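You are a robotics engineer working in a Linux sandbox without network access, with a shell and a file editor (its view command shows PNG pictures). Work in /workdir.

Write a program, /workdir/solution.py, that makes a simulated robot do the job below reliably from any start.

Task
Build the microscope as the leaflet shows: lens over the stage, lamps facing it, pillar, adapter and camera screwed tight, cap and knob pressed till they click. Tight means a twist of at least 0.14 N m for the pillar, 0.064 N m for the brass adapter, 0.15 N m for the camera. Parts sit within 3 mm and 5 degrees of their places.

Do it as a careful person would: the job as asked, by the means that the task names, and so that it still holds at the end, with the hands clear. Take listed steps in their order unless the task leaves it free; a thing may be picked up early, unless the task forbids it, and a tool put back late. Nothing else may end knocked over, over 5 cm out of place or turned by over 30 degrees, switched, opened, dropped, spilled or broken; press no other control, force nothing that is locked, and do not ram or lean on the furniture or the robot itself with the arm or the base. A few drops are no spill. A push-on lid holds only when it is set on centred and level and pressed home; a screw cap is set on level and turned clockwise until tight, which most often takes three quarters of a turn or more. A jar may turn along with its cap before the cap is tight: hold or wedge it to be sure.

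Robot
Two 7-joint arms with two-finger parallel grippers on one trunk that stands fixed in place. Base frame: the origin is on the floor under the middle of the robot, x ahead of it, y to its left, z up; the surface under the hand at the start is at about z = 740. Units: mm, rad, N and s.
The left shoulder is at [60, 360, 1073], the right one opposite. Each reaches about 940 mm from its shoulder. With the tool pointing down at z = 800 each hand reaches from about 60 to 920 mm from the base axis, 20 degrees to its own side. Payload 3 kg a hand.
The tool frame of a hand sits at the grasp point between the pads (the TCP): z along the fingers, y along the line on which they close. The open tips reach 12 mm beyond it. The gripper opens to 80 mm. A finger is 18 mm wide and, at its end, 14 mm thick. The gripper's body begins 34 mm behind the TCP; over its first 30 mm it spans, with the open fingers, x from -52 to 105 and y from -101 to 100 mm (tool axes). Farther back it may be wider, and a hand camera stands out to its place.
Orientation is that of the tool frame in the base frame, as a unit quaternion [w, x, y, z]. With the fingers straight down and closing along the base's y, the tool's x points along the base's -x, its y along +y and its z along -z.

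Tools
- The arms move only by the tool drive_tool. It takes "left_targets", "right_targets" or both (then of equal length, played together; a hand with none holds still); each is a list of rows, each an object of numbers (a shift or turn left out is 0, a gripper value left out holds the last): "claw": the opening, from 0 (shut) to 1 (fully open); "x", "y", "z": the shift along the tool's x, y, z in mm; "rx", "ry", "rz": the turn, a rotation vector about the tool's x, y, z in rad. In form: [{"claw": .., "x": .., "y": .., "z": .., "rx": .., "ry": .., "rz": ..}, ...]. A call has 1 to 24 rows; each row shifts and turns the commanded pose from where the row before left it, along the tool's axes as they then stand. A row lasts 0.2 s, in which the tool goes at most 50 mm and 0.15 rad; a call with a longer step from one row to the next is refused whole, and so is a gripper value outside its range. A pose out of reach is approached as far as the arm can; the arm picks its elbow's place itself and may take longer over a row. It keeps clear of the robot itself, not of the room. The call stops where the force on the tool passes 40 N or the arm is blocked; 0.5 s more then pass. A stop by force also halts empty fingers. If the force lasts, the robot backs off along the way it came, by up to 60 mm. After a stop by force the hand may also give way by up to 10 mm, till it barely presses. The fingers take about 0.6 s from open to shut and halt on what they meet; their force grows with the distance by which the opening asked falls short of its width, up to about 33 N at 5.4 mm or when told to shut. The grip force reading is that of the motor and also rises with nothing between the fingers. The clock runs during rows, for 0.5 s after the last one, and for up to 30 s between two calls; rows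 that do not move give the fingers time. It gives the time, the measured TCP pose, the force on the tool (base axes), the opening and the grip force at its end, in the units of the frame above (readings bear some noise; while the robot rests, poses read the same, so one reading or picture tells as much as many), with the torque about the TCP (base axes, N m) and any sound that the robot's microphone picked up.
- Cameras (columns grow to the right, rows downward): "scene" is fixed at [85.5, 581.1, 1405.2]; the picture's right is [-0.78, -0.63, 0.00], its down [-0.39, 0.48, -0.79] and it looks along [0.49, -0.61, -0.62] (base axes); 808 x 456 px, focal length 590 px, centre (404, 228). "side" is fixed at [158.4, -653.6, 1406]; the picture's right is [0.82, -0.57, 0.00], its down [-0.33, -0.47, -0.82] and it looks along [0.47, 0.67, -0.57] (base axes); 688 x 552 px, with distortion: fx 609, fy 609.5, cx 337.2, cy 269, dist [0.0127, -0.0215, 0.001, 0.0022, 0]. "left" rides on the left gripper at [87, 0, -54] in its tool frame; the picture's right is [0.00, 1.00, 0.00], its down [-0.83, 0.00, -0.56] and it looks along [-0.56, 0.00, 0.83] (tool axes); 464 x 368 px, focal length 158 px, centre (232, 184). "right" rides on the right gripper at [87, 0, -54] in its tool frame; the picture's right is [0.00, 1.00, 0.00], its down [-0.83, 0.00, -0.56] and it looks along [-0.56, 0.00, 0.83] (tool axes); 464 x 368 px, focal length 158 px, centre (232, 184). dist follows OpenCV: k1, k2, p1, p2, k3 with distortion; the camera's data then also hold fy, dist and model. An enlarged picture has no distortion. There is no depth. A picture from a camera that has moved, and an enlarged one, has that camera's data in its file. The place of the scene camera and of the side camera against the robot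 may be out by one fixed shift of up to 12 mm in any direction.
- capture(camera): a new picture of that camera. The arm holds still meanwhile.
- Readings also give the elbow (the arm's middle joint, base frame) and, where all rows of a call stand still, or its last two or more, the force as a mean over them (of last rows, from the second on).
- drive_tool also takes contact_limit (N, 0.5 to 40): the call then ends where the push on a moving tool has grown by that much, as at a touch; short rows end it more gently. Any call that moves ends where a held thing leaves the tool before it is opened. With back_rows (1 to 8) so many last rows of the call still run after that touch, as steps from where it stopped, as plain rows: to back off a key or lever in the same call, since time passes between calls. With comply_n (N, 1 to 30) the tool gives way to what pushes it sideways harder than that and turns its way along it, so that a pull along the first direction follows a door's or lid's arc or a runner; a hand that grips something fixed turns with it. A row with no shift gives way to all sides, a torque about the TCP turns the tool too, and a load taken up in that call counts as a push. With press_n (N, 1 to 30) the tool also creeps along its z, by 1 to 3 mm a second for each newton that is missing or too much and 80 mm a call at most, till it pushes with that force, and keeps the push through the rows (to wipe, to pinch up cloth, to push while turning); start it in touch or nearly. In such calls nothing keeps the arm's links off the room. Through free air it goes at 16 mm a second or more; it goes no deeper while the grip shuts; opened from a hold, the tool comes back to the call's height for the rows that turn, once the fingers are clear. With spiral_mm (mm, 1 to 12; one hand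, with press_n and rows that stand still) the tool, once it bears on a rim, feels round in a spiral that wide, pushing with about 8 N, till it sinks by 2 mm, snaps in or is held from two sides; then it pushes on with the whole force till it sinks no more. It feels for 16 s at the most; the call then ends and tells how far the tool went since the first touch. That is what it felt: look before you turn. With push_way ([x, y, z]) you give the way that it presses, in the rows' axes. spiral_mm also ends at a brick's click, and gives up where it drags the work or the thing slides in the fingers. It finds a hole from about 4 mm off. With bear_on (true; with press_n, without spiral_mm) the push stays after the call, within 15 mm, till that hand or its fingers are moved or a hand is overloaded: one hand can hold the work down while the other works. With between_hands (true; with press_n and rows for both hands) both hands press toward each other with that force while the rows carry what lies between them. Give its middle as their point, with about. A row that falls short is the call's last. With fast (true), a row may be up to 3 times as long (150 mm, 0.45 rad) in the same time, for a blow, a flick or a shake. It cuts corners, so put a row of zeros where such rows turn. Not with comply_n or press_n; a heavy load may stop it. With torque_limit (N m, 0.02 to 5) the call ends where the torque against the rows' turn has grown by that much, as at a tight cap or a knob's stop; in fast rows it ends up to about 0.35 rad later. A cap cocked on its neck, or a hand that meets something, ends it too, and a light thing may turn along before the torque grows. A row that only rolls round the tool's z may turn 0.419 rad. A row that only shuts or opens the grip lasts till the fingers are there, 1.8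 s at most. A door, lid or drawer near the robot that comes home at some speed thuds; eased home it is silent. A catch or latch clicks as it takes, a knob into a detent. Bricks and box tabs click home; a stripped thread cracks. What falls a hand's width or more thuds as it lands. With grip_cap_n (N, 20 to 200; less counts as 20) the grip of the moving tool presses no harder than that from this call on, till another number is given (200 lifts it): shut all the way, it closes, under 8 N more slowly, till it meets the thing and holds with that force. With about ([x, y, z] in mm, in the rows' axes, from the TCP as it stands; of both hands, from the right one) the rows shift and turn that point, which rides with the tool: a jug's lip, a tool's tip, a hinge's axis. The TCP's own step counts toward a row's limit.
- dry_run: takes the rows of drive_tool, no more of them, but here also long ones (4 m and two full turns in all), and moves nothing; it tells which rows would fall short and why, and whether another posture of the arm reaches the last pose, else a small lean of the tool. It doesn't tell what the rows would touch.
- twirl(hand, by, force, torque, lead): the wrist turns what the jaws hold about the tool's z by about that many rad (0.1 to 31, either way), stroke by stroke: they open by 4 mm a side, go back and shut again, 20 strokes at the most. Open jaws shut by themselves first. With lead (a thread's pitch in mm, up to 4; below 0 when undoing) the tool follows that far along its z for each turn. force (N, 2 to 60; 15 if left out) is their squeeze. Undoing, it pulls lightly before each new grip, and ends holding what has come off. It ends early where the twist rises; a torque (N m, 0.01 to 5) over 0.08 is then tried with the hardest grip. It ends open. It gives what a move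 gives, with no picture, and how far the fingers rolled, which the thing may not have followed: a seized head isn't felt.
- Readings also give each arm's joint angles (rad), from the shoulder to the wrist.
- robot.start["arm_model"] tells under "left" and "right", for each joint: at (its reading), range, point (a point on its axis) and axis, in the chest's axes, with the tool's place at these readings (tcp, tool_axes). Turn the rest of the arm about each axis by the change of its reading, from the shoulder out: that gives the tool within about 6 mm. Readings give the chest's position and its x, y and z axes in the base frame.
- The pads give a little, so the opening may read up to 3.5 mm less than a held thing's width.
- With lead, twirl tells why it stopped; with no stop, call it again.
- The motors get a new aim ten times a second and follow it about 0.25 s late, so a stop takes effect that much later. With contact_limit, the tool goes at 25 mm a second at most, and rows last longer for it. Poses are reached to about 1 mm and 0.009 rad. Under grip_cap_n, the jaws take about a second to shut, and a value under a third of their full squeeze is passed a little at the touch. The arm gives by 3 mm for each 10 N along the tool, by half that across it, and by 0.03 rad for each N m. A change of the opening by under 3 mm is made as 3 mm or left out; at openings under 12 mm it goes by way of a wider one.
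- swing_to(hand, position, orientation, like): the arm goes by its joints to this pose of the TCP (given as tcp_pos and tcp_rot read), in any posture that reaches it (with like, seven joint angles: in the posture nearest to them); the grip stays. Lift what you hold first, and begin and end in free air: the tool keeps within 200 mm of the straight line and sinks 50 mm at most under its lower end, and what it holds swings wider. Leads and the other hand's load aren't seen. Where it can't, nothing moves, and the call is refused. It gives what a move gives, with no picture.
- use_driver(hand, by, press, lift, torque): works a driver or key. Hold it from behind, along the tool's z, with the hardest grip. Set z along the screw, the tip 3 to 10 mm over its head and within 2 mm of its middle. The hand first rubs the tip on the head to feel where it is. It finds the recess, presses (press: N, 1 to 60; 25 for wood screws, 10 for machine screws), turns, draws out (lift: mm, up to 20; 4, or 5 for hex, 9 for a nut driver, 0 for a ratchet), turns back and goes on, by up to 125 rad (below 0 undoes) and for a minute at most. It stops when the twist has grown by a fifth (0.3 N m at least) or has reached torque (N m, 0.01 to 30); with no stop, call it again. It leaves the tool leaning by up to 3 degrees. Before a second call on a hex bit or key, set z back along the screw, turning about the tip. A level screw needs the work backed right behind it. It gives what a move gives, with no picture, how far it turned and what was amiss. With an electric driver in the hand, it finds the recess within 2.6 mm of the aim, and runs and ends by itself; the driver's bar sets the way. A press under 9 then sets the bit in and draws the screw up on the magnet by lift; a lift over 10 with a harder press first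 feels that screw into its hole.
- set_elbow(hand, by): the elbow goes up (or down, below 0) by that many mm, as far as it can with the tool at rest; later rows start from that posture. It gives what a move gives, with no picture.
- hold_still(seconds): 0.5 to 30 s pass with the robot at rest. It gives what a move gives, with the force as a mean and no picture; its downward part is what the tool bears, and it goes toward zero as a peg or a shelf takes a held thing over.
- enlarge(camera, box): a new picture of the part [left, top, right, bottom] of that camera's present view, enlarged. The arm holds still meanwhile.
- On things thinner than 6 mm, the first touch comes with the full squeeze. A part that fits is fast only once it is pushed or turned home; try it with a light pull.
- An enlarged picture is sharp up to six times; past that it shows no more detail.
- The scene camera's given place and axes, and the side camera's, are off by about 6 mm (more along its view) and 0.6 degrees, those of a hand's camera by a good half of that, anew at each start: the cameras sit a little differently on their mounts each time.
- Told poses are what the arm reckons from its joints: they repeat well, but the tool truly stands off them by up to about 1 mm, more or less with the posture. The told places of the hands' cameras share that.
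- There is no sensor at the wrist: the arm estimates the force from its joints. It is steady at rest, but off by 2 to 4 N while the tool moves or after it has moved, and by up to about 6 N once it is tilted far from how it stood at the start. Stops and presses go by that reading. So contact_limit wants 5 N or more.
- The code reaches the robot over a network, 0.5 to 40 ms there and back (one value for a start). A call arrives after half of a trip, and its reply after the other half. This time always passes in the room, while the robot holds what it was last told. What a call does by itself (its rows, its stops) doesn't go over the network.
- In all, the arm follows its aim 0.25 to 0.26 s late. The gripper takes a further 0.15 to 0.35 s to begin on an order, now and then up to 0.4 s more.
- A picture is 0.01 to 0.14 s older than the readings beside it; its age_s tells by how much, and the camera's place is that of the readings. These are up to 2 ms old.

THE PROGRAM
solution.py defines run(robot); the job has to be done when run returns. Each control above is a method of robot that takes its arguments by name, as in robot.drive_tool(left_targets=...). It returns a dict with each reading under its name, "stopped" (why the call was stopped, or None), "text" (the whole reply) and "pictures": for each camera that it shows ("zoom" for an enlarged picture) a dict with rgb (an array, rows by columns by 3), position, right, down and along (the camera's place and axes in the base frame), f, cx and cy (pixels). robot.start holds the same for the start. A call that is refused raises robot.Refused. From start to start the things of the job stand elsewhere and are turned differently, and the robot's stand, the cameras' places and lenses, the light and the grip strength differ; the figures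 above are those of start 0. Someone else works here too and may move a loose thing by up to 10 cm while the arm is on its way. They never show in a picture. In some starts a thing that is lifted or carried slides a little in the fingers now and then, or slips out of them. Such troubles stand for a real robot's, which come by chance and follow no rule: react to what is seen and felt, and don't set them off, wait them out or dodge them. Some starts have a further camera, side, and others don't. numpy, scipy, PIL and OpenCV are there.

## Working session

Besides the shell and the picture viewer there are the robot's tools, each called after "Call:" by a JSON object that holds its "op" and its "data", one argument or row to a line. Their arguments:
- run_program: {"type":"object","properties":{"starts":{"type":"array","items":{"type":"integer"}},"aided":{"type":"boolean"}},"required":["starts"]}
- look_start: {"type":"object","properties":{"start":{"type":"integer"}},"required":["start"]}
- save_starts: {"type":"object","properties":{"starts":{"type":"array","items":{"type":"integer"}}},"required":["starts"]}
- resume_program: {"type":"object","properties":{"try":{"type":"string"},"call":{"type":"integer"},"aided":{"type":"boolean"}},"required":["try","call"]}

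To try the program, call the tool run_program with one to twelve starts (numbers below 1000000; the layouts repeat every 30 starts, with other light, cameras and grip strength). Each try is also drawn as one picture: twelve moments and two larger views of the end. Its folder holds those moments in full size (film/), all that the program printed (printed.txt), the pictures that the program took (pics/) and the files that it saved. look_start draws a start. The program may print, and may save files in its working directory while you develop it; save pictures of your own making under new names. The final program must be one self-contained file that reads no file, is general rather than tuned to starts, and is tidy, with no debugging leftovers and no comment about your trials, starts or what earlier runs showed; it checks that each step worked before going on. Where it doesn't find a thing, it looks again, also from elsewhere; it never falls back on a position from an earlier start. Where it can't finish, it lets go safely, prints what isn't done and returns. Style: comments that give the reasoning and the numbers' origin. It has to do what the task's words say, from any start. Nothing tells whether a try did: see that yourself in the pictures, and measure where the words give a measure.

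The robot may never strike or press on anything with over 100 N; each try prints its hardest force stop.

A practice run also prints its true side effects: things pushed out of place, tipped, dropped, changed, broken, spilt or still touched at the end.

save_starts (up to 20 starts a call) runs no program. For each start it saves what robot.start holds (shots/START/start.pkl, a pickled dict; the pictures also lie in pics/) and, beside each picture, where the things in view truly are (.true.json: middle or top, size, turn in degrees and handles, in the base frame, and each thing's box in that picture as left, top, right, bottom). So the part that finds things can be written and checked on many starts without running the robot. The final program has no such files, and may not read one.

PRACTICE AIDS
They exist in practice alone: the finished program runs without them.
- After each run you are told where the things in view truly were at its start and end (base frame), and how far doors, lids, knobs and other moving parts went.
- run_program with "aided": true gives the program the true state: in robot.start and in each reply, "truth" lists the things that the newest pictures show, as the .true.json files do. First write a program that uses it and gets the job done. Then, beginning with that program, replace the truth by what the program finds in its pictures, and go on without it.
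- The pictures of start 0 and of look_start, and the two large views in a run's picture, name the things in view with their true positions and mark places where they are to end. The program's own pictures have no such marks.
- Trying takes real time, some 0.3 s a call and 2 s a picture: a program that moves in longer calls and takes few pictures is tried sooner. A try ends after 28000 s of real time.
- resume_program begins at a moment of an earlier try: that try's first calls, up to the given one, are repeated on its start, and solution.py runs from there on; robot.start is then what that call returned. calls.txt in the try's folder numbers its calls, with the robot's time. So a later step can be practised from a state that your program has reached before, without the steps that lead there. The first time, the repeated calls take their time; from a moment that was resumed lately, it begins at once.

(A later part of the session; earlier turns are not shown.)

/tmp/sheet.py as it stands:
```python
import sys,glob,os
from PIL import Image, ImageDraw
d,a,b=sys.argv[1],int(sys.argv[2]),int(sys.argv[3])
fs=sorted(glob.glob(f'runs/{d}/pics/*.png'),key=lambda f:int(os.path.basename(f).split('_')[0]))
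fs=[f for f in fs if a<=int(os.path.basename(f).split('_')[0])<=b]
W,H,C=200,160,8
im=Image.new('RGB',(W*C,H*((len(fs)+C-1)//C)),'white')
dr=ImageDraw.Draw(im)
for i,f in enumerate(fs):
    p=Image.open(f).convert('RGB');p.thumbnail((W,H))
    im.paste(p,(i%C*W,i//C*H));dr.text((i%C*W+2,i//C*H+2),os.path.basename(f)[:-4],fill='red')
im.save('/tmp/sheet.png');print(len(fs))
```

View /tmp/sheet.png

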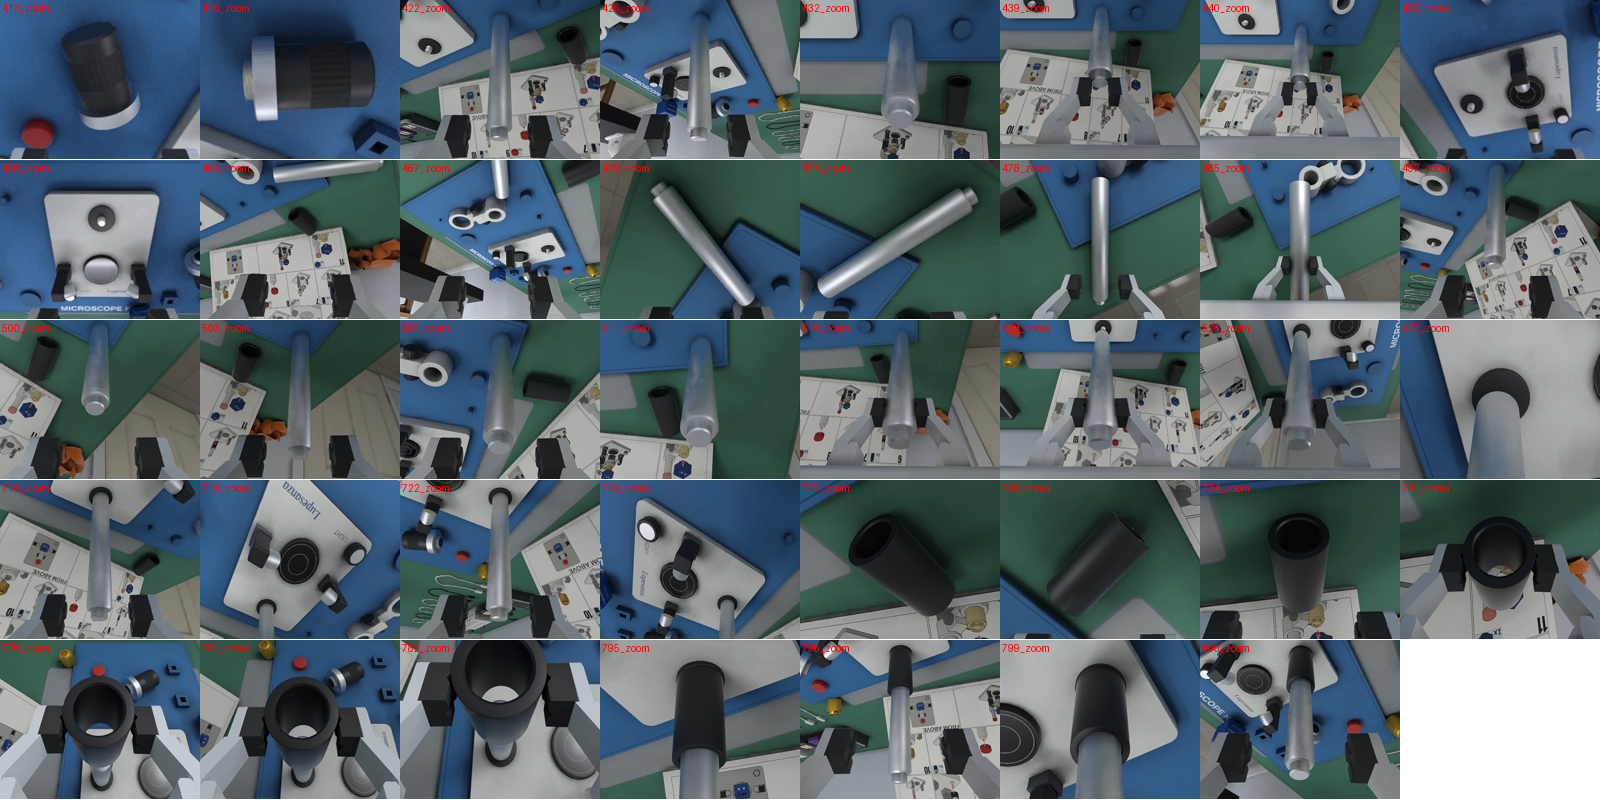

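```bash
cd /workdir; python3 - <<'E'
from PIL import Image
fs=['432','439','440','516']
ims=[Image.open(f'runs/062_start367/pics/{f}_zoom.png').convert('RGB') for f in fs]
print([i.size for i in ims])
W=max(i.size[0] for i in ims);H=max(i.size[1] for i in ims)
im=Image.new('RGB',(2*W,2*H))
for k,i in enumerate(ims): im.paste(i,(k%2*W,k//2*H))
im=im.resize((int(im.size[0]*1.5),int(im.size[1]*1.5)),Image.LANCZOS)
im.save('/tmp/four.png')
E
for f in 432 439 440 516; do cat runs/062_start367/pics/${f}_zoom.json; echo; done; cat src/d_vision.py
```

```text
{"position": [656.4, 115.8, 1025.4], "right": [0.0005, 1.0, 0.003], "down": [0.8253, -0.002, 0.5647], "along": [0.5647, 0.0022, -0.8253], "f": 496.7, "cx": 238.3, "cy": 210.6, "age_s": 0.036}
{"position": [656.9, 115.9, 989.8], "right": [0.0003, 1.0, 0.003], "down": [0.8256, -0.002, 0.5643], "along": [0.5643, 0.0024, -0.8256], "f": 263.5, "cx": 236.2, "cy": 93.4, "age_s": 0.045}
{"position": [656.9, 115.9, 989.8], "right": [0.0003, 1.0, 0.003], "down": [0.8256, -0.002, 0.5643], "along": [0.5643, 0.0024, -0.8256], "f": 212.8, "cx": 235.4, "cy": 120.9, "age_s": 0.052}

# ----------------------------------------------------------------------------
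# Pictures
# ----------------------------------------------------------------------------

# The materials as Gaussians in log(red / green), log(blue / green) and log(brightness against the white foot):
# colour, mean, spread. Glossy black and bare metal mirror the blue board, and the board has deep shadows.
MATERIALS = [
    (BOARD, (-0.56, 0.40, -0.38), (0.05, 0.035, 0.22)), (MAT, (-0.48, -0.16, -0.65), (0.06, 0.045, 0.3)),
    (BOARD, (-0.53, 0.40, -0.95), (0.08, 0.055, 0.3)),
    (BLACK, (-0.04, 0.06, -1.50), (0.06, 0.06, 0.33)), (BLACK, (-0.20, 0.15, -1.70), (0.12, 0.12, 0.28)),
    (LIGHT, (-0.01, 0.02, -0.25), (0.045, 0.05, 0.3)), (LIGHT, (-0.20, 0.16, -0.35), (0.11, 0.1, 0.22)),
    (BLUE, (-0.70, 0.73, -0.55), (0.22, 0.11, 0.35)), (BLUE, (-0.42, 0.55, -0.45), (0.08, 0.08, 0.3)),
    (RED, (1.05, -0.05, -0.40), (0.25, 0.12, 0.45)), (RED, (0.60, 0.12, -0.90), (0.25, 0.13, 0.4)),
    (GOLD, (0.12, -1.08, -0.60), (0.2, 0.25, 0.6))]


def camera_pose(picture):
    axes = np.column_stack([picture["right"], picture["down"], picture["along"]])
    return pose(picture["position"], Rotation.from_matrix(axes).as_matrix())


class View:
    """A hand camera's picture, with the arms as they stood when it was taken."""

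    def __init__(self, picture, hand):
        self.hand, self.told, self.rgb = hand, camera_pose(picture), picture["rgb"]
        self.f, self.centre = picture["f"], np.array([picture["cx"], picture["cy"]]) - 0.5
        self.size = np.array(self.rgb.shape[1::-1])
        self.arms = hand.body() + hand.other.body()
        self.smooth = cv2.GaussianBlur(self.rgb.astype(np.float32), (0, 0), 0.9)
        self.layers = {}

    @property
    def pose(self):
        return self.told @ self.hand.mount

    @property
    def eye(self):
        return self.pose[:3, 3]

    def project(self, points):
        """Pixels and depths."""
        local = apply(inverse(self.pose), points)
        depth = np.maximum(local[..., 2:], 1.0)
        return self.centre + self.f * local[..., :2] / depth, depth[..., 0]

    def inside(self, pixels, border=0):
        return ((pixels > border) & (pixels < self.size - 1 - border)).all(-1)

    def takes_in(self, thing):
        return self.inside(self.project(apply(thing.pose, thing.model.shell))[0]).all()

    def chances(self):
        """For every second pixel, the chance of each colour. The board and the mat serve as grey cards."""
        logs = np.log(self.smooth[::2, ::2] + 3.5)
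        hues = np.dstack([logs[..., 0] - logs[..., 1], logs[..., 2] - logs[..., 1], logs.max(2)])
        cards = [hues - np.float32(mean) for _, mean, _ in MATERIALS[:2]]
        cards = np.vstack([card[np.hypot(card[..., 0], card[..., 1]) < 0.15] for card in cards])
        if len(cards) > 0.05 * hues[..., 0].size:
            self.hand.cast = np.median(cards, axis=0)
        likelihoods = np.zeros((MIXED, *hues.shape[:2]), np.float32)
        for colour, mean, spread in MATERIALS:
            offs = (hues - np.float32(self.hand.cast + mean)) / np.float32(spread)
            likelihoods[colour] += np.exp(-0.5 * np.einsum("ijk,ijk->ij", offs, offs)) / np.prod(spread)
        chances = likelihoods / (likelihoods.sum(0) + 1.0)  # 1 stands for all the colours that are none of these
        chances[[BLACK, LIGHT]] += 0.15 * chances[[LIGHT, BLACK]]  # glare makes black light, and shade white dark
        return chances

    def _layer(self, thing):
        """The thing's distance and colour along the ray of every fourth pixel; kept while it stays in place."""
        if thing not in self.layers or not np.array_equal(self.layers[thing][0], thing.pose):
            grid = np.dstack(np.meshgrid(*[np.arange(0, n, 4) for n in self.size]))
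            back = inverse(thing.pose)
            rays = unit(np.dstack([(grid - self.centre) / self.f, np.ones(grid.shape[:2])]))
            rays, eye = rays @ (back @ self.pose)[:3, :3].T, apply(back, self.eye)
            near = np.linalg.norm(np.cross(rays, thing.model.middle - eye), axis=2) < thing.model.radius
            entries = thing.model.entries(eye + HOUSING * rays[near], 2000 * rays[near])
            distance, colour = np.full(near.shape, np.inf, np.float32), np.full(near.shape, MIXED)
            distance[near] = HOUSING + 2000 * entries.min(0)
            colour[near] = np.array([solid.colour for solid in thing.model.solids])[entries.argmin(0)]
            self.layers[thing] = thing.pose.copy(), distance, colour
        return self.layers[thing][1:]

    def gains(self, scenery):
        """For every second pixel: how much better each colour explains it than the scenery does (a log ratio),
        and how far the scenery is. Where an arm is in the way, that distance is 0."""
        def grown(mask, by):
            mask = cv2.resize(mask.astype(np.uint8), self.chances.shape[:0:-1], interpolation=cv2.INTER_NEAREST)
            return cv2.dilate(mask, np.ones((by, by), np.uint8))

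        arms = np.min([self._layer(thing)[0] for thing in self.arms], axis=0)
        distance, explained = np.full(arms.shape, np.inf, np.float32), 0.25
        if scenery:
            distances, colours = map(np.array, zip(*map(self._layer, scenery)))
            distance, colours = distances.min(0), np.take_along_axis(colours, distances.argmin(0)[None], 0)[0]
            rivals = [*self.chances, np.maximum(self.chances[LIGHT], 0.2)]
            explained = np.max([grown(colours == colour, 3) * rival for colour, rival in enumerate(rivals)], axis=0)
        distance = cv2.resize(distance, self.chances.shape[:0:-1], interpolation=cv2.INTER_NEAREST)
        distance[grown(arms < 140, 7) > 0] = 0  # the own fingers, blurred and only roughly modelled
        distance[grown(np.isfinite(arms) & (arms >= 140), 1) > 0] = 0
        return np.log((self.chances + 0.05) / (explained + 0.05)).astype(np.float32), distance

    def edges_near(self, thing, scenery, reach):
        """For the thing's edges in sight, the picture's edges within reach (mm) of them.

        Gives the points; for each the direction in which a shift shows, the gap in mm
        along it, and how clear the edge is (0 to 1); and which points are outline.
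        """
        step = max(1.5, thing.model.radius / 25)
        points, tangents, shows, outline = thing.model.edges(apply(inverse(thing.pose), self.eye), step)
        points, tangents = apply(thing.pose, points), tangents @ thing.pose[:3, :3].T
        pixels, depth = self.project(points)
        shows &= self.inside(pixels, 4)
        shows[shows] = ~hidden(points[shows], self.eye, [t for t in scenery + self.arms if t is not thing])
        points, pixels, scale = points[shows], pixels[shows], self.f / depth[shows]
        if not len(points):
            return points, points, scale, scale, outline[shows]
        along = unit(self.project(points + 0.1 * tangents[shows])[0] - pixels)
        across = along[:, ::-1] * [-1, 1]
        half = int(np.clip(math.ceil(reach * np.median(scale)), 2, 40))
        offsets = np.arange(-half - 2, half + 3)
        grid = (pixels[:, None, None] + np.arange(-2, 3)[:, None, None] * along[:, None, None]
                + offsets[:, None] * across[:, None, None]).astype(np.float32).reshape(len(points), -1, 2)
        profile = cv2.remap(self.smooth, grid, None, cv2.INTER_LINEAR, borderMode=cv2.BORDER_REPLICATE)
        profile = profile.reshape(len(points), 5, -1, 3).mean(1)
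        slope = np.linalg.norm(profile[:, 2:] - profile[:, :-2], axis=2) / 2
        before, here, after = slope[:, :-2], slope[:, 1:-1], slope[:, 2:]
        # Grain grows with the brightness, so an edge is judged against that.
        level = here / (1.2 + 0.02 * profile[:, 2:-2].mean(2))
        merit = (here >= before) * (here >= after) * np.sqrt(np.minimum(level, 6))
        merit *= np.exp(-(offsets[2:-2] / half) ** 2)
        pick = np.arange(len(points)), merit.argmax(1)
        a, b, c = before[pick], here[pick], after[pick]
        found = pick[1] - half + np.clip(0.5 * (a - c) / np.minimum(a - 2 * b + c, -1e-6), -0.5, 0.5)
        clarity = np.clip((level[pick] - 0.6) / 1.4, 0, 1) * (merit[pick] > 0)
        ways = np.column_stack([across, -(across * (pixels - self.centre)).sum(1) / self.f]) @ self.pose[:3, :3].T
        return points, ways, found / scale, clarity, outline[shows]


POSTURE_ERROR = 0.5   # by how much an arm's told pose differs from posture to posture
EDGE_ERROR = 0.14     # of a thing's place in one picture; its samples are not independent
FINE = (1.8, 1.2, 0.9, 0.7)  # how far edges are sought in the last rounds of a fit


def likely_changes(spread):
    return np.diag(spread) if np.ndim(spread) == 1 else spread


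def fit_edges(thing, views, scenery, spread=(3, 3, 3, 0.15, 0.15, 0.15), reaches=(2.5, *FINE), calibrate=False):
    """Move the thing till its edges meet those in the views (Gauss-Newton with robust weights).

    The spread (three shifts, three turns) tells how far it is likely to be off; as a matrix, its columns are the
    likely changes. Each view may be shifted by its arm's error. With calibrate, the mounts of the cameras are found
    as well. Gives the share of the edges that were met, and their number in a view.
    """
    hands = sorted({view.hand for view in views}, key=lambda hand: hand.side) if calibrate else []
    changes = likely_changes(spread)
    sigmas = np.r_[np.ones(6), [POSTURE_ERROR] * 3 * len(views), np.repeat((4, 0.01) * len(hands), 3)]
    state, first = np.zeros(len(sigmas)), thing.pose
    mounts = [hand.mount for hand in hands]
    for reach in reaches:
        rows, gaps, clarities = [], [], []
        for i, view in enumerate(views):
            shift, told = slice(6 + 3 * i, 9 + 3 * i), view.told
            view.told = shifted(told, state[shift])
            points, ways, gap, clarity, _ = view.edges_near(thing, scenery, reach)
            row = np.zeros((len(points), len(state)))
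            row[:, :6], row[:, shift] = np.hstack([ways, np.cross(points - thing.middle, ways)]) @ changes, -ways
            if calibrate:
                column = len(state) - 6 * (len(hands) - hands.index(view.hand))
                levers = np.cross(points - view.eye, ways)
                row[:, column:column + 6] = -np.hstack([ways @ view.pose[:3, :3], levers @ view.pose[:3, :3]])
            view.told = told
            rows.append(row)
            gaps.append(gap)
            clarities.append(clarity)
        weights = np.concatenate([clarity / max(len(clarity), 60) for clarity in clarities]) / EDGE_ERROR ** 2
        rows, gaps = np.vstack(rows), np.concatenate(gaps)
        step = np.zeros(len(state))
        for width in (1.0, 0.6, 0.45, 0.45):
            trust = weights / (1 + ((rows @ step - gaps) / (width * reach)) ** 2) ** 2
            step = np.linalg.solve(rows.T @ (rows * trust[:, None]) + np.diag(sigmas ** -2.0),
                                   rows.T @ (trust * gaps) - state / sigmas ** 2)
        state += step
        thing.pose = thing.model.changed(first, changes @ state[:6])
        for hand, mount, change in zip(hands, mounts, state[6 + 3 * len(views):].reshape(-1, 6)):
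            hand.mount = mount @ pose(change[:3], turn(change[3:]))
    met = np.concatenate(clarities) * np.exp(-((rows @ step - gaps) / (0.8 * reaches[-1])) ** 2)
    # A thing that has all but left the pictures proves nothing by the few edges that remain.
    return float(met.sum() / max(len(met), 15 + 30 * len(views))), len(met) / len(views)


class Evidence:
    """What a set of views says about where a thing may be, given the rest of the scenery."""

    def __init__(self, views, scenery):
        self.maps = {view: view.gains(scenery) for view in views}

    def _sample(self, view, points):
        """The points' pixels in the view's maps, whether they are in sight, and the ways to the eye."""
        pixels, depth = view.project(points)
        seen = view.inside(pixels, 1) & (depth > 1)
        column, row = np.moveaxis(np.where(seen[..., None], pixels / 2 + 0.5, 0).astype(int), -1, 0)
        rays = view.eye - points
        length = np.sqrt(np.einsum("...i,...i", rays, rays))
        return row, column, seen & (self.maps[view][1][row, column] > length - 12), rays / length[..., None]

    def at_points(self, points):
        """Each colour's mean gain over the views that see a point."""
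        total, count = np.zeros((MIXED, *points.shape[:-1]), np.float32), np.full(points.shape[:-1], 0.7, np.float32)
        for view, (gains, _) in self.maps.items():
            row, column, seen, _ = self._sample(view, points)
            total += gains[:, row, column] * seen
            count += seen
        return total / count

    def judge(self, model, near):
        """A function that gives poses near the given one their merit: the mean gain over the model's outline
        and over the views that show it, scaled so that a full match on a plain ground is about 1."""
        points, normals, areas, colours = model.samples
        shares = {view: self._sample(view, apply(near, points))[2].mean() for view in self.maps}
        views = {view: areas * ~model.hides(points + 0.5 * normals, apply(inverse(near), view.eye))
                 for view, share in shares.items() if share > 0.4 * max(shares.values())}
        # The mean outline is a quarter of the surface, and the greatest gain is 3.
        full = 0.75 * areas.sum() * (0.3 + len(views))

        def merit(poses):
            rotations, total = poses[:, :3, :3].transpose(0, 2, 1), np.zeros(len(poses))
            placed, facing = points @ rotations + poses[:, None, :3, 3], normals @ rotations
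            for view, open_areas in views.items():
                row, column, seen, rays = self._sample(view, placed)
                gains = self.maps[view][0][colours, row, column]
                shown = open_areas * seen * np.maximum(np.einsum("...i,...i", facing, rays), 0)
                total += (shown * np.minimum(gains, 1.6 * gains)).sum(1)  # a wrong colour tells more than a right one
            return total / full

        return merit

    def merit(self, model, at):
        return float(self.judge(model, at)(at[None])[0])


def climb(score, start, middle, spread, random, rounds=6, crowd=90):
    """The best pose near the start and its score (cross-entropy method). Spread: three shifts and three turns."""
    pivot = apply(start, middle)
    mean, spread, best = np.zeros(6), np.array(spread, float), (-math.inf, start)
    for _ in range(rounds):
        changes = mean + spread * np.vstack([np.zeros(6), random.normal(size=(crowd, 6))])
        poses = np.tile(np.eye(4), (len(changes), 1, 1))
        poses[:, :3, :3] = Rotation.from_rotvec(changes[:, 3:]).as_matrix() @ start[:3, :3]
        poses[:, :3, 3] = pivot + changes[:, :3] - poses[:, :3, :3] @ middle
        scores = score(poses)
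        elite = np.argsort(-scores)[:crowd // 8]
        mean, spread = changes[elite].mean(0), 0.3 * spread + 0.7 * changes[elite].std(0)
        best = max(best, (scores[elite[0]], poses[elite[0]]), key=lambda entry: entry[0])
    return best


def sweep(evidence, model, attitudes, box, floor, step, count):
    """Try the model in each attitude all over a box (low and high x, y), resting on the floor, a function
    of points. Gives the poses that do best, no two alike."""
    points, _, areas, colours = model.samples
    border = math.ceil(model.radius / step) + 1
    xs, ys = (np.arange(low - border * step, high + (border + 1) * step, step) for low, high in zip(*box))
    ground = np.dstack(np.meshgrid(xs, ys, indexing="ij"))
    ground = np.dstack([ground, floor(ground)])
    lifts = [np.append(a[:2] @ -model.middle, -(model.shell @ a[2]).min()) for a in attitudes]
    cells = [np.round((points @ a.T + lift) / step).astype(int) for a, lift in zip(attitudes, lifts)]
    levels = np.arange(max(cell[:, 2].max() for cell in cells) + 1) * step
    volume = evidence.at_points((ground + levels[:, None, None, None] * Z).astype(np.float32))
    nx, ny = len(xs) - 2 * border, len(ys) - 2 * border
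    scores = np.zeros((len(attitudes), nx, ny), np.float32)
    for layer, cell in zip(scores, cells):
        for (i, j, k), area, colour in zip(cell + [border, border, 0], areas.tolist(), colours):
            layer += area * volume[colour, k, i:i + nx, j:j + ny]
    found = []
    for _ in range(count):
        a, i, j = np.unravel_index(scores.argmax(), scores.shape)
        found.append(pose(ground[i + border, j + border] + lifts[a], attitudes[a]))
        alike = [model.twist(attitudes[a], other) < 0.6 for other in attitudes]
        around = np.s_[max(i - border, 0):i + border, max(j - border, 0):j + border]
        scores[(alike, *around)] = -np.inf
        scores[(slice(None), *around)] *= 0.94  # so that other places get their turn, too
    return foundTraceback (most recent call last):
  File "<stdin>", line 3, in <module>
    fp = builtins.open(filename, "rb")
FileNotFoundError: [Errno 2] No such file or directory: 'runs/062_start367/pics/516_zoom.png'
cat: runs/062_start367/pics/516_zoom.json: No such file or directory
```

View /tmp/four.png

```text
The path /tmp/four.png does not exist. Please provide a valid path.
```

```bash
cd /workdir; ls runs/062_start367/pics | grep -E '^5[0-3]' | grep png; python3 - <<'E'
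from PIL import Image
fs=['432','439','440','518']
ims=[Image.open(f'runs/062_start367/pics/{f}_zoom.png').convert('RGB') for f in fs]
print([i.size for i in ims])
W=max(i.size[0] for i in ims);H=max(i.size[1] for i in ims)
im=Image.new('RGB',(2*W,2*H))
for k,i in enumerate(ims): im.paste(i,(k%2*W,k//2*H))
im=im.resize((int(im.size[0]*1.5),int(im.size[1]*1.5)),Image.LANCZOS)
im.save('/tmp/four.png')
E
cat dev/pil_data.py; cat src/h_bench.py
```

```text
500_zoom.png
503_zoom.png
507_zoom.png
511_zoom.png
518_zoom.png
522_zoom.png
526_zoom.png
527_zoom.png
[(464, 368), (464, 368), (464, 368), (464, 368)]
exec(open('/workdir/dev/st.py').read())
import json,re
from PIL import Image
def fake_view(rig,side,n,run='058_start329'):
    f='/workdir/runs/%s/pics/%03d_zoom'%(run,n); p=json.load(open(f+'.json')); p['rgb']=np.array(Image.open(f+'.png').convert('RGB'))
    h=rig.hands[side]; v=View(p,h); v.arms=[Thing('hand',hand_shape(80)[0],camera_pose(p)@inverse(h.lens))]; v.n=n; return v
def stand_at(vs,z):
    # crossing of the two pictures' middle rays
    A=np.zeros((3,3)); b=np.zeros(3)
    for v in vs:
        d=v.pose[:3,:3]@unit(np.r_[(v.size/2-v.centre)/v.f,1]); P=np.eye(3)-np.outer(d,d); A+=P; b+=P@v.eye
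    return np.linalg.solve(A,b)
def failed():
    rig,B,steps=load_state('059_start329',326); part=steps[4].part
    for t in B.loose(): t.pose=None
    for pair in [(430,433),(553,556),(677,680),(814,817),(935,938),(1073,1076),(1209,1212)]:
        vs=[fake_view(rig,1,n) for n in pair]
        yield 'f%d'%pair[0],B,part,vs
def logged(pattern):
    for d in sorted(glob.glob('/workdir/runs/'+pattern)):
        run=d.split('/')[-1]
        if not glob.glob(d+'/state_*'): continue
        for l in open(d+'/log.txt'):
            m=re.match(r'\[(\d+) t\d+\] locate pillar \[(.*?)\] t(\d+)',l)
            if m:
                n=int(m.group(1)); rig,B,steps=load_state(run,n); part=steps[4].part
                vs=views(run,rig,n-8,n)[-2:]
                mid=np.array(m.group(2).split(),float); part.pose=pose(mid-89*Z); part.astray=False; part.likely=steps[4].likely()
                yield '%s:%d t%s'%(run,n,m.group(3)),B,part,vs
# ----------------------------------------------------------------------------
# Finding things on the bench
# ----------------------------------------------------------------------------

TABLE_HEIGHT = 740.0  # roughly, from the task; the foot's measured pose takes over once it is found
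PART_AREA = ((-185, -390), (285, 400))  # where parts can lie, in the foot's frame
LEAFLET_AREA = ((180, -170), (360, 170))
SURE = 0.5  # share of its edges that a thing has to meet: glare and shade hide up to a third, chance meets as many
FAINT = 0.2  # merit under which a part counts as not seen
KIT = [("camera", CAMERA), ("cap", CAP), ("adapter", ADAPTER), ("focus arm", FOCUS_ARM), ("pillar", PILLAR),
       ("disc", DISC), ("lens", LENS), ("sleeve", SLEEVE), ("lamp", LAMP), ("lamp", LAMP), ("knob", KNOB)]


@functools.lru_cache(maxsize=None)
def resting_attitudes(model):
    """On each of its six sides or leaning, as over the board's edge; every 20 degrees."""
    found, leaning = [], [X - 2 * Z, 2 * X - Z] if model.round or len(model.alike) > 1 else []
    for down, yaw in itertools.product([-Z, Z, X, -X, Y, -Y] + leaning, range(0, 360, 20)):
        attitude = turn(Z * yaw * DEG) @ shortest_turn(down, -Z)
        if all(model.twist(attitude, other) > 0.15 for other in found):
            found.append(attitude)
    return found


def square(middle, reach):
    return middle[:2] + reach * np.array([[-1, -1], [1, 1]])


class Bench:
    """The foot with all that is fixed around it, the leaflet, and the parts."""

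    def __init__(self, rig):
        self.rig = rig
        self.foot, self.board, self.table = Thing("foot", FOOT), Thing("board", WORK_BOARD), Thing("table", TABLE)
        self.leaflet = Thing("leaflet", LEAFLET, margin=2.0)
        self.parts = [Thing(name, model) for name, model in KIT]
        self.focus_arm = next(part for part in self.parts if part.model is FOCUS_ARM)
        self.fixed = [self.foot, self.board, self.table, self.leaflet]  # and the parts, once they are built in
        self.unseen = Thing("unseen room", None)
        rig.things += self.fixed + self.parts + [self.unseen]

    def scenery(self, but=()):
        return [thing for thing in self.rig.known(but) if thing in self.fixed + self.parts]

    def loose(self, but=()):
        return self.scenery(but=[*self.fixed, *but])

    def refit(self, thing, views, shoves=(7, 15)):
        """Measure a thing that is in place anew, as each posture sees it a little off. Only the foot can have been
        shoved, by about those distances, and it takes along all that is built on it."""
        before = thing.pose
        spread = {FOOT: (2, 2, 0.6, 5e-4, 5e-4, 0.007), PILLAR: (1, 1, 0.6, 0.002, 0.002, 1e-4)}.get(
            thing.model, (2, 2, 0.8, 0.002, 0.002, 0.03))
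        share, _ = fit_edges(thing, views, self.scenery(), spread, (3, 2, *FINE))
        if thing is not self.foot:
            if share < 0.8 * SURE or not thing.model.alike_poses(thing.pose, before, 4):
                thing.pose = before
            return
        if share < SURE + 0.1:
            guesses = [thing.pose] + [before @ pose(way * reach, turn(Z * yaw * (0.05 + reach / 250)))
                                      for reach in shoves for way in circle(max(8, reach // 2)) for yaw in (0, -1, 1)]
            if self.best_fit(thing, guesses, views, (*spread[:5], 0.03)) < SURE:
                thing.pose = before
        for part in self.built():
            part.pose = thing.pose @ inverse(before) @ part.pose

    def built(self):
        return [part for part in self.parts if part in self.fixed]

    def behind_foot(self, point):
        """Whether a point lies between the pillar's place and the leaflet, where the hand won't fit later."""
        x, y, _ = apply(inverse(self.board.pose), point)
        return x > PILLAR_X + 10 and abs(y) < 140

    def area(self, box):
        """A box in the board's frame as one in the base frame."""
        corners = apply(self.board.pose, [(x, y, 0) for x, _ in box for _, y in box])
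        return np.array([corners.min(0), corners.max(0)])[:, :2]

    def floor(self, points):
        """The height of the table, the board, the pedestal or the foot under each point. Nothing rests on the
        leaflet, whose pictures of the parts would be taken for them, so there the floor is far down."""
        points = points[..., :2] @ np.eye(2, 3) + self.board.pose[2, 3] * Z
        local = apply(inverse(self.board.pose), points)
        height = np.full(local.shape[:-1], TABLE_TOP)
        for solid, top in zip(WORK_BOARD.solids[:2] + FOOT.solids[:1], (BOARD_TOP, BOARD_TOP + 8, 0)):
            local[..., 2] = top - 1
            height[solid.distance(apply(solid.back, local)) < 0] = top
        local = apply(inverse(self.leaflet.pose), points)
        height[(local[..., 0] > -3) & (np.abs(local[..., 1]) < LEAFLET.high[1] + 10)] = -TABLE_HEIGHT
        return height + self.board.pose[2, 3]

    def find_level(self, model, views, box, height, yaws, step):
        """Where a large thing may stand level at a known height, the best pose first."""
        evidence = Evidence(views, [])
        guesses = sweep(evidence, model, [turn(Z * yaw) for yaw in yaws], box,
                        lambda points: np.full(points.shape[:-1], height), step, 6)
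        found = [climb(evidence.judge(model, guess), guess, model.middle, (step, step, 0, 0, 0, 0.05), self.rig.random)
                 for guess in guesses]
        return [at for _, at in sorted(found, key=lambda entry: -entry[0])]

    def find_leaflet(self, views):
        """The leaflet only matters as an obstacle."""
        height, yaws = self.board.pose[2, 3] + TABLE_TOP - 1, np.arange(-24, 25, 3) * DEG
        guesses = self.find_level(LEAFLET_ON_MAT, views, self.area(LEAFLET_AREA), height, yaws, 8)
        if self.best_fit(self.leaflet, guesses, views, (10, 10, 0.3, 0.0005, 0.0005, 0.04), scale=2.2) < SURE:
            raise Trouble("the leaflet was not found")

    def best_fit(self, thing, guesses, views, spread, scale=1.0, merit=lambda at: 0.0):
        """Fit the thing by its edges from each guess and keep the best; gives the share of its edges that met.
        As edges hold on to whatever lies nearest, the best fits are shaken and fitted again."""
        model, others = thing.model, self.scenery(but=[thing])
        for reaches, keep, shakes in (((5, 3, 1.8), 5, 3), ((4, 2.5, 1.5), 2, 5), ((4, 2.5, 1.5), 3, 0), (FINE, 1, 0)):
            fits = []
            for thing.pose in guesses:
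                fits.append((*fit_edges(thing, views, others, spread, scale * np.array(reaches)), thing.pose))
            usual = np.median([count for _, count, _ in fits]) + 1
            # An edge that is met speaks for a pose as much as one that is missed speaks against it.
            fits.sort(key=lambda fit: (0.5 - fit[0]) * fit[1] / usual - merit(fit[2]))
            best = []
            for _, _, at in fits:
                if len(best) < keep and not any(model.alike_poses(at, other) for other in best):
                    best.append(at)
            guesses = best + [model.changed(at, 0.8 * likely_changes(spread) @ self.rig.random.normal(size=6))
                              for at in best * shakes]
        thing.pose = guesses[0]
        return fits[0][0]

    def candidates(self, part, views, box, count):
        """Where the part may lie within a box, by its colours: (merit, pose), the best first."""
        model, evidence, found = part.model, Evidence(views, self.scenery(but=[part])), []

        def merit(poses):
            points = model.samples[0][::2] @ poses[:, :3, :3].transpose(0, 2, 1) + poses[:, None, :3, 3]
            gap = (points[..., 2] - self.floor(points)).min(1)
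            return judge(poses) - 0.015 * np.maximum(gap - 2, 0) - 0.03 * np.maximum(-gap - 1, 0)

        step, swivel = float(np.clip(model.radius / 7, 4, 8)), min(0.25, 9 / model.radius)
        for guess in sweep(evidence, model, resting_attitudes(model), box, self.floor, step, count):
            judge = evidence.judge(model, guess)
            found.append(climb(merit, guess, model.middle, [4] * 3 + [swivel] * 3, self.rig.random))
        return sorted(found, key=lambda entry: -entry[0])

    def assign(self, parts, views, box):
        """Find the parts in views from afar. A small part's shape fits into a larger one's outline, so whichever
        explains the most goes first, and those that wanted the same place look again."""
        def best(part):
            others, fits = self.scenery(but=[part]), []
            evidence, guesses = Evidence(views, others), [at for _, at in self.candidates(part, views, box, 8)]
            if part.model is PILLAR:  # standing, it mirrors the board and has no colour to be found by
                guesses.append(self.board.pose @ pose(PILLAR_PEG))
            for part.pose in guesses + part.likely:
                showing = [view for view in views if view.inside(view.project(part.middle)[0])] or views[:1]
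                share, _ = fit_edges(part, showing, others, (4, 4, 3, 0.15, 0.15, 0.15), (5, 3, 2, 1.5))
                clash = any(overlap(part, other) > 5 for other in [self.leaflet] + self.loose(but=[part]))
                fits.append((evidence.merit(part.model, part.pose) + share - 0.5 - clash, part.pose))
            part.pose = None
            return max(fits, key=lambda fit: fit[0])

        for part in parts:
            part.pose = None
        waiting = {part: best(part) for part in parts}
        while waiting:
            part = max(waiting, key=lambda p: waiting[p][0] * p.model.radius)
            merit, at = waiting.pop(part)
            if merit > FAINT:
                part.pose, part.margin, part.astray = at, 3.0, False
                for other, (_, wanted) in waiting.items():
                    if part.distance(apply(wanted, other.model.shell), 5).min() < 2:
                        waiting[other] = best(other)

    def pinpoint(self, part, views):
        """Find the part within 25 mm of where it is believed to be. Gives the share of its edges that met.

        Colours hardly tell which way up a stubby part is, so every attitude that they allow is tried."""
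        model, evidence = part.model, Evidence(views, self.scenery(but=[part]))
        found = self.candidates(part, views, square(part.middle, 25), 6)
        guesses = [model.changed(at, np.r_[0, 0, 0, flip * at[:3, 0]])
                   for at in [part.pose] + [at for _, at in found[:3]] for flip in (0, math.pi)]
        top, middle = found[0][0], apply(found[0][1], model.middle)
        tumbled = [pose(middle - a @ model.middle, a) for a in resting_attitudes(model)]
        guesses += [at for at in part.likely if pose_gap(at, part.pose)[0] < 60]
        guesses += [at for at in tumbled if evidence.merit(model, at) > top - (0.5 if at[2, 2] > 0.99 else 0.3)]
        share = self.best_fit(part, guesses, views, np.repeat([4, min(0.25, 7 / model.radius)], 3),
                              merit=lambda at: 0.5 * evidence.merit(model, at) + 0.04 * at[2, 2])
        if model is PILLAR:
            self.tell_ends(part, views)
        return share

    def tell_ends(self, pillar, views):
        """The pillar's long sides outweigh its ends in a fit, so the ends alone decide which way round it is. Spigot
        and bore have some 20 edge samples in a view; a lead of 4 keeps the present pose if they are out of sight."""
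        others, fits = self.scenery(but=[pillar]), []
        for pillar.pose, score in ((pillar.pose, 4), (pillar.pose @ pose(170 * Z, turn(X * math.pi)), 0)):
            fit_edges(pillar, views, others, np.repeat([1, 0.01], 3), FINE)
            for view in views:
                points, _, gaps, clarity, _ = view.edges_near(pillar, others, 1.5)
                heights = apply(inverse(pillar.pose), points)[:, 2]
                score += (clarity * np.exp(-gaps ** 2) - 0.5)[(heights < 2) | (heights > 168)].sum()
            fits.append((score, pillar.pose))
        pillar.pose = max(fits, key=lambda fit: fit[0])[1]
```

View /tmp/four.png

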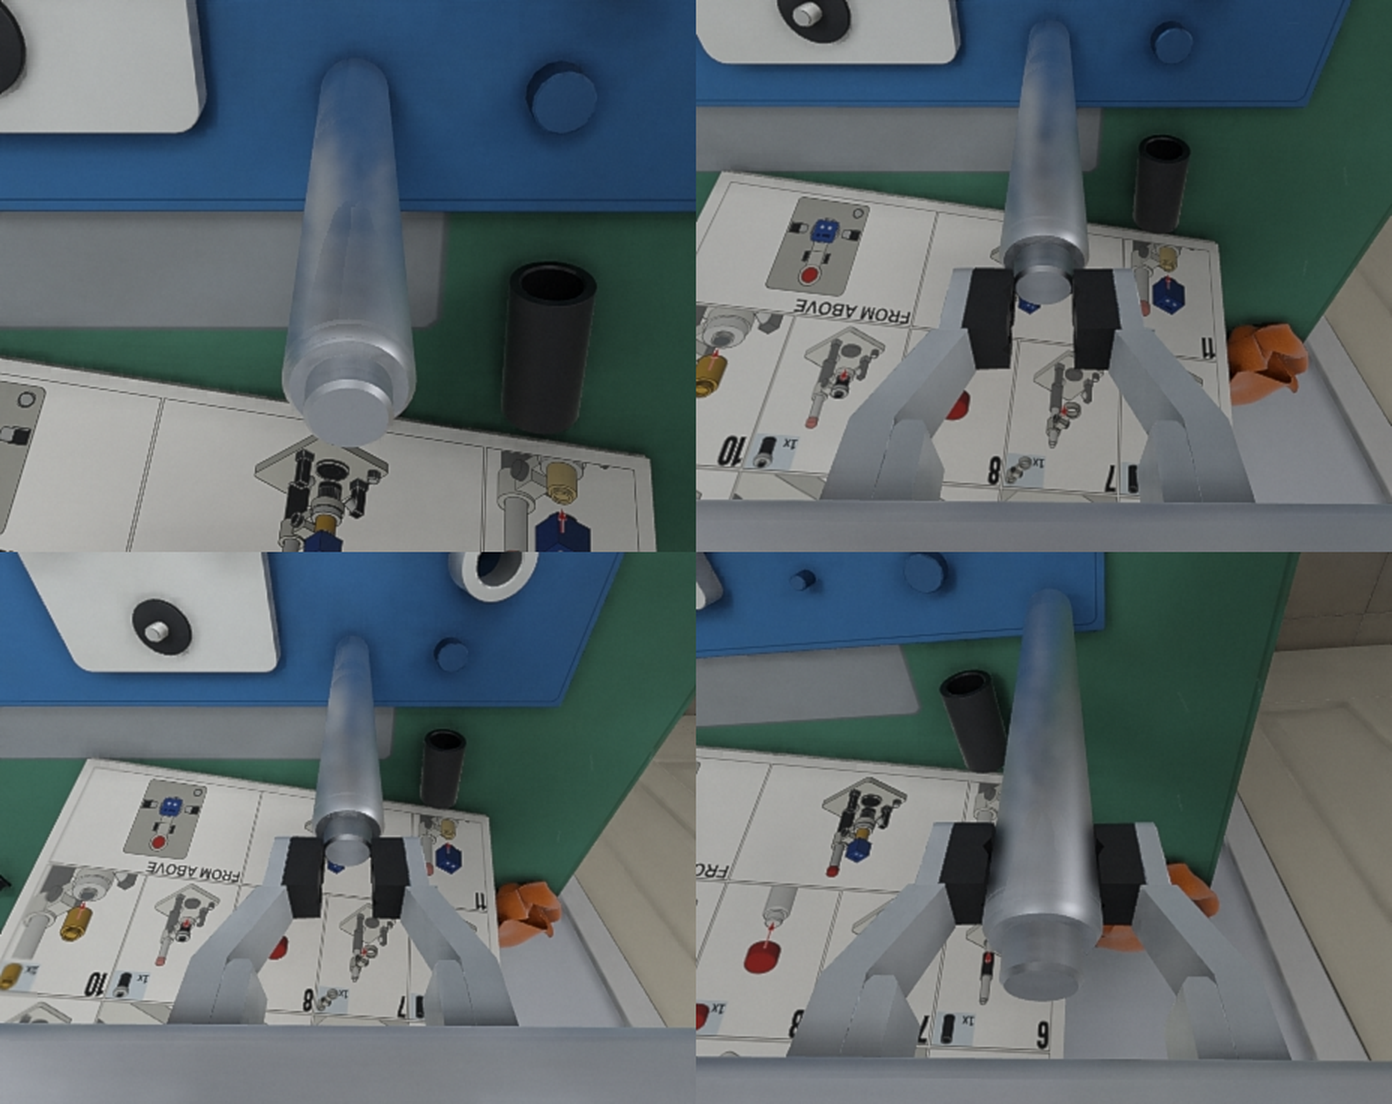

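```bash
cd /workdir; python3 /tmp/sheet.py 062_start354 290 760
```

```text
68
```

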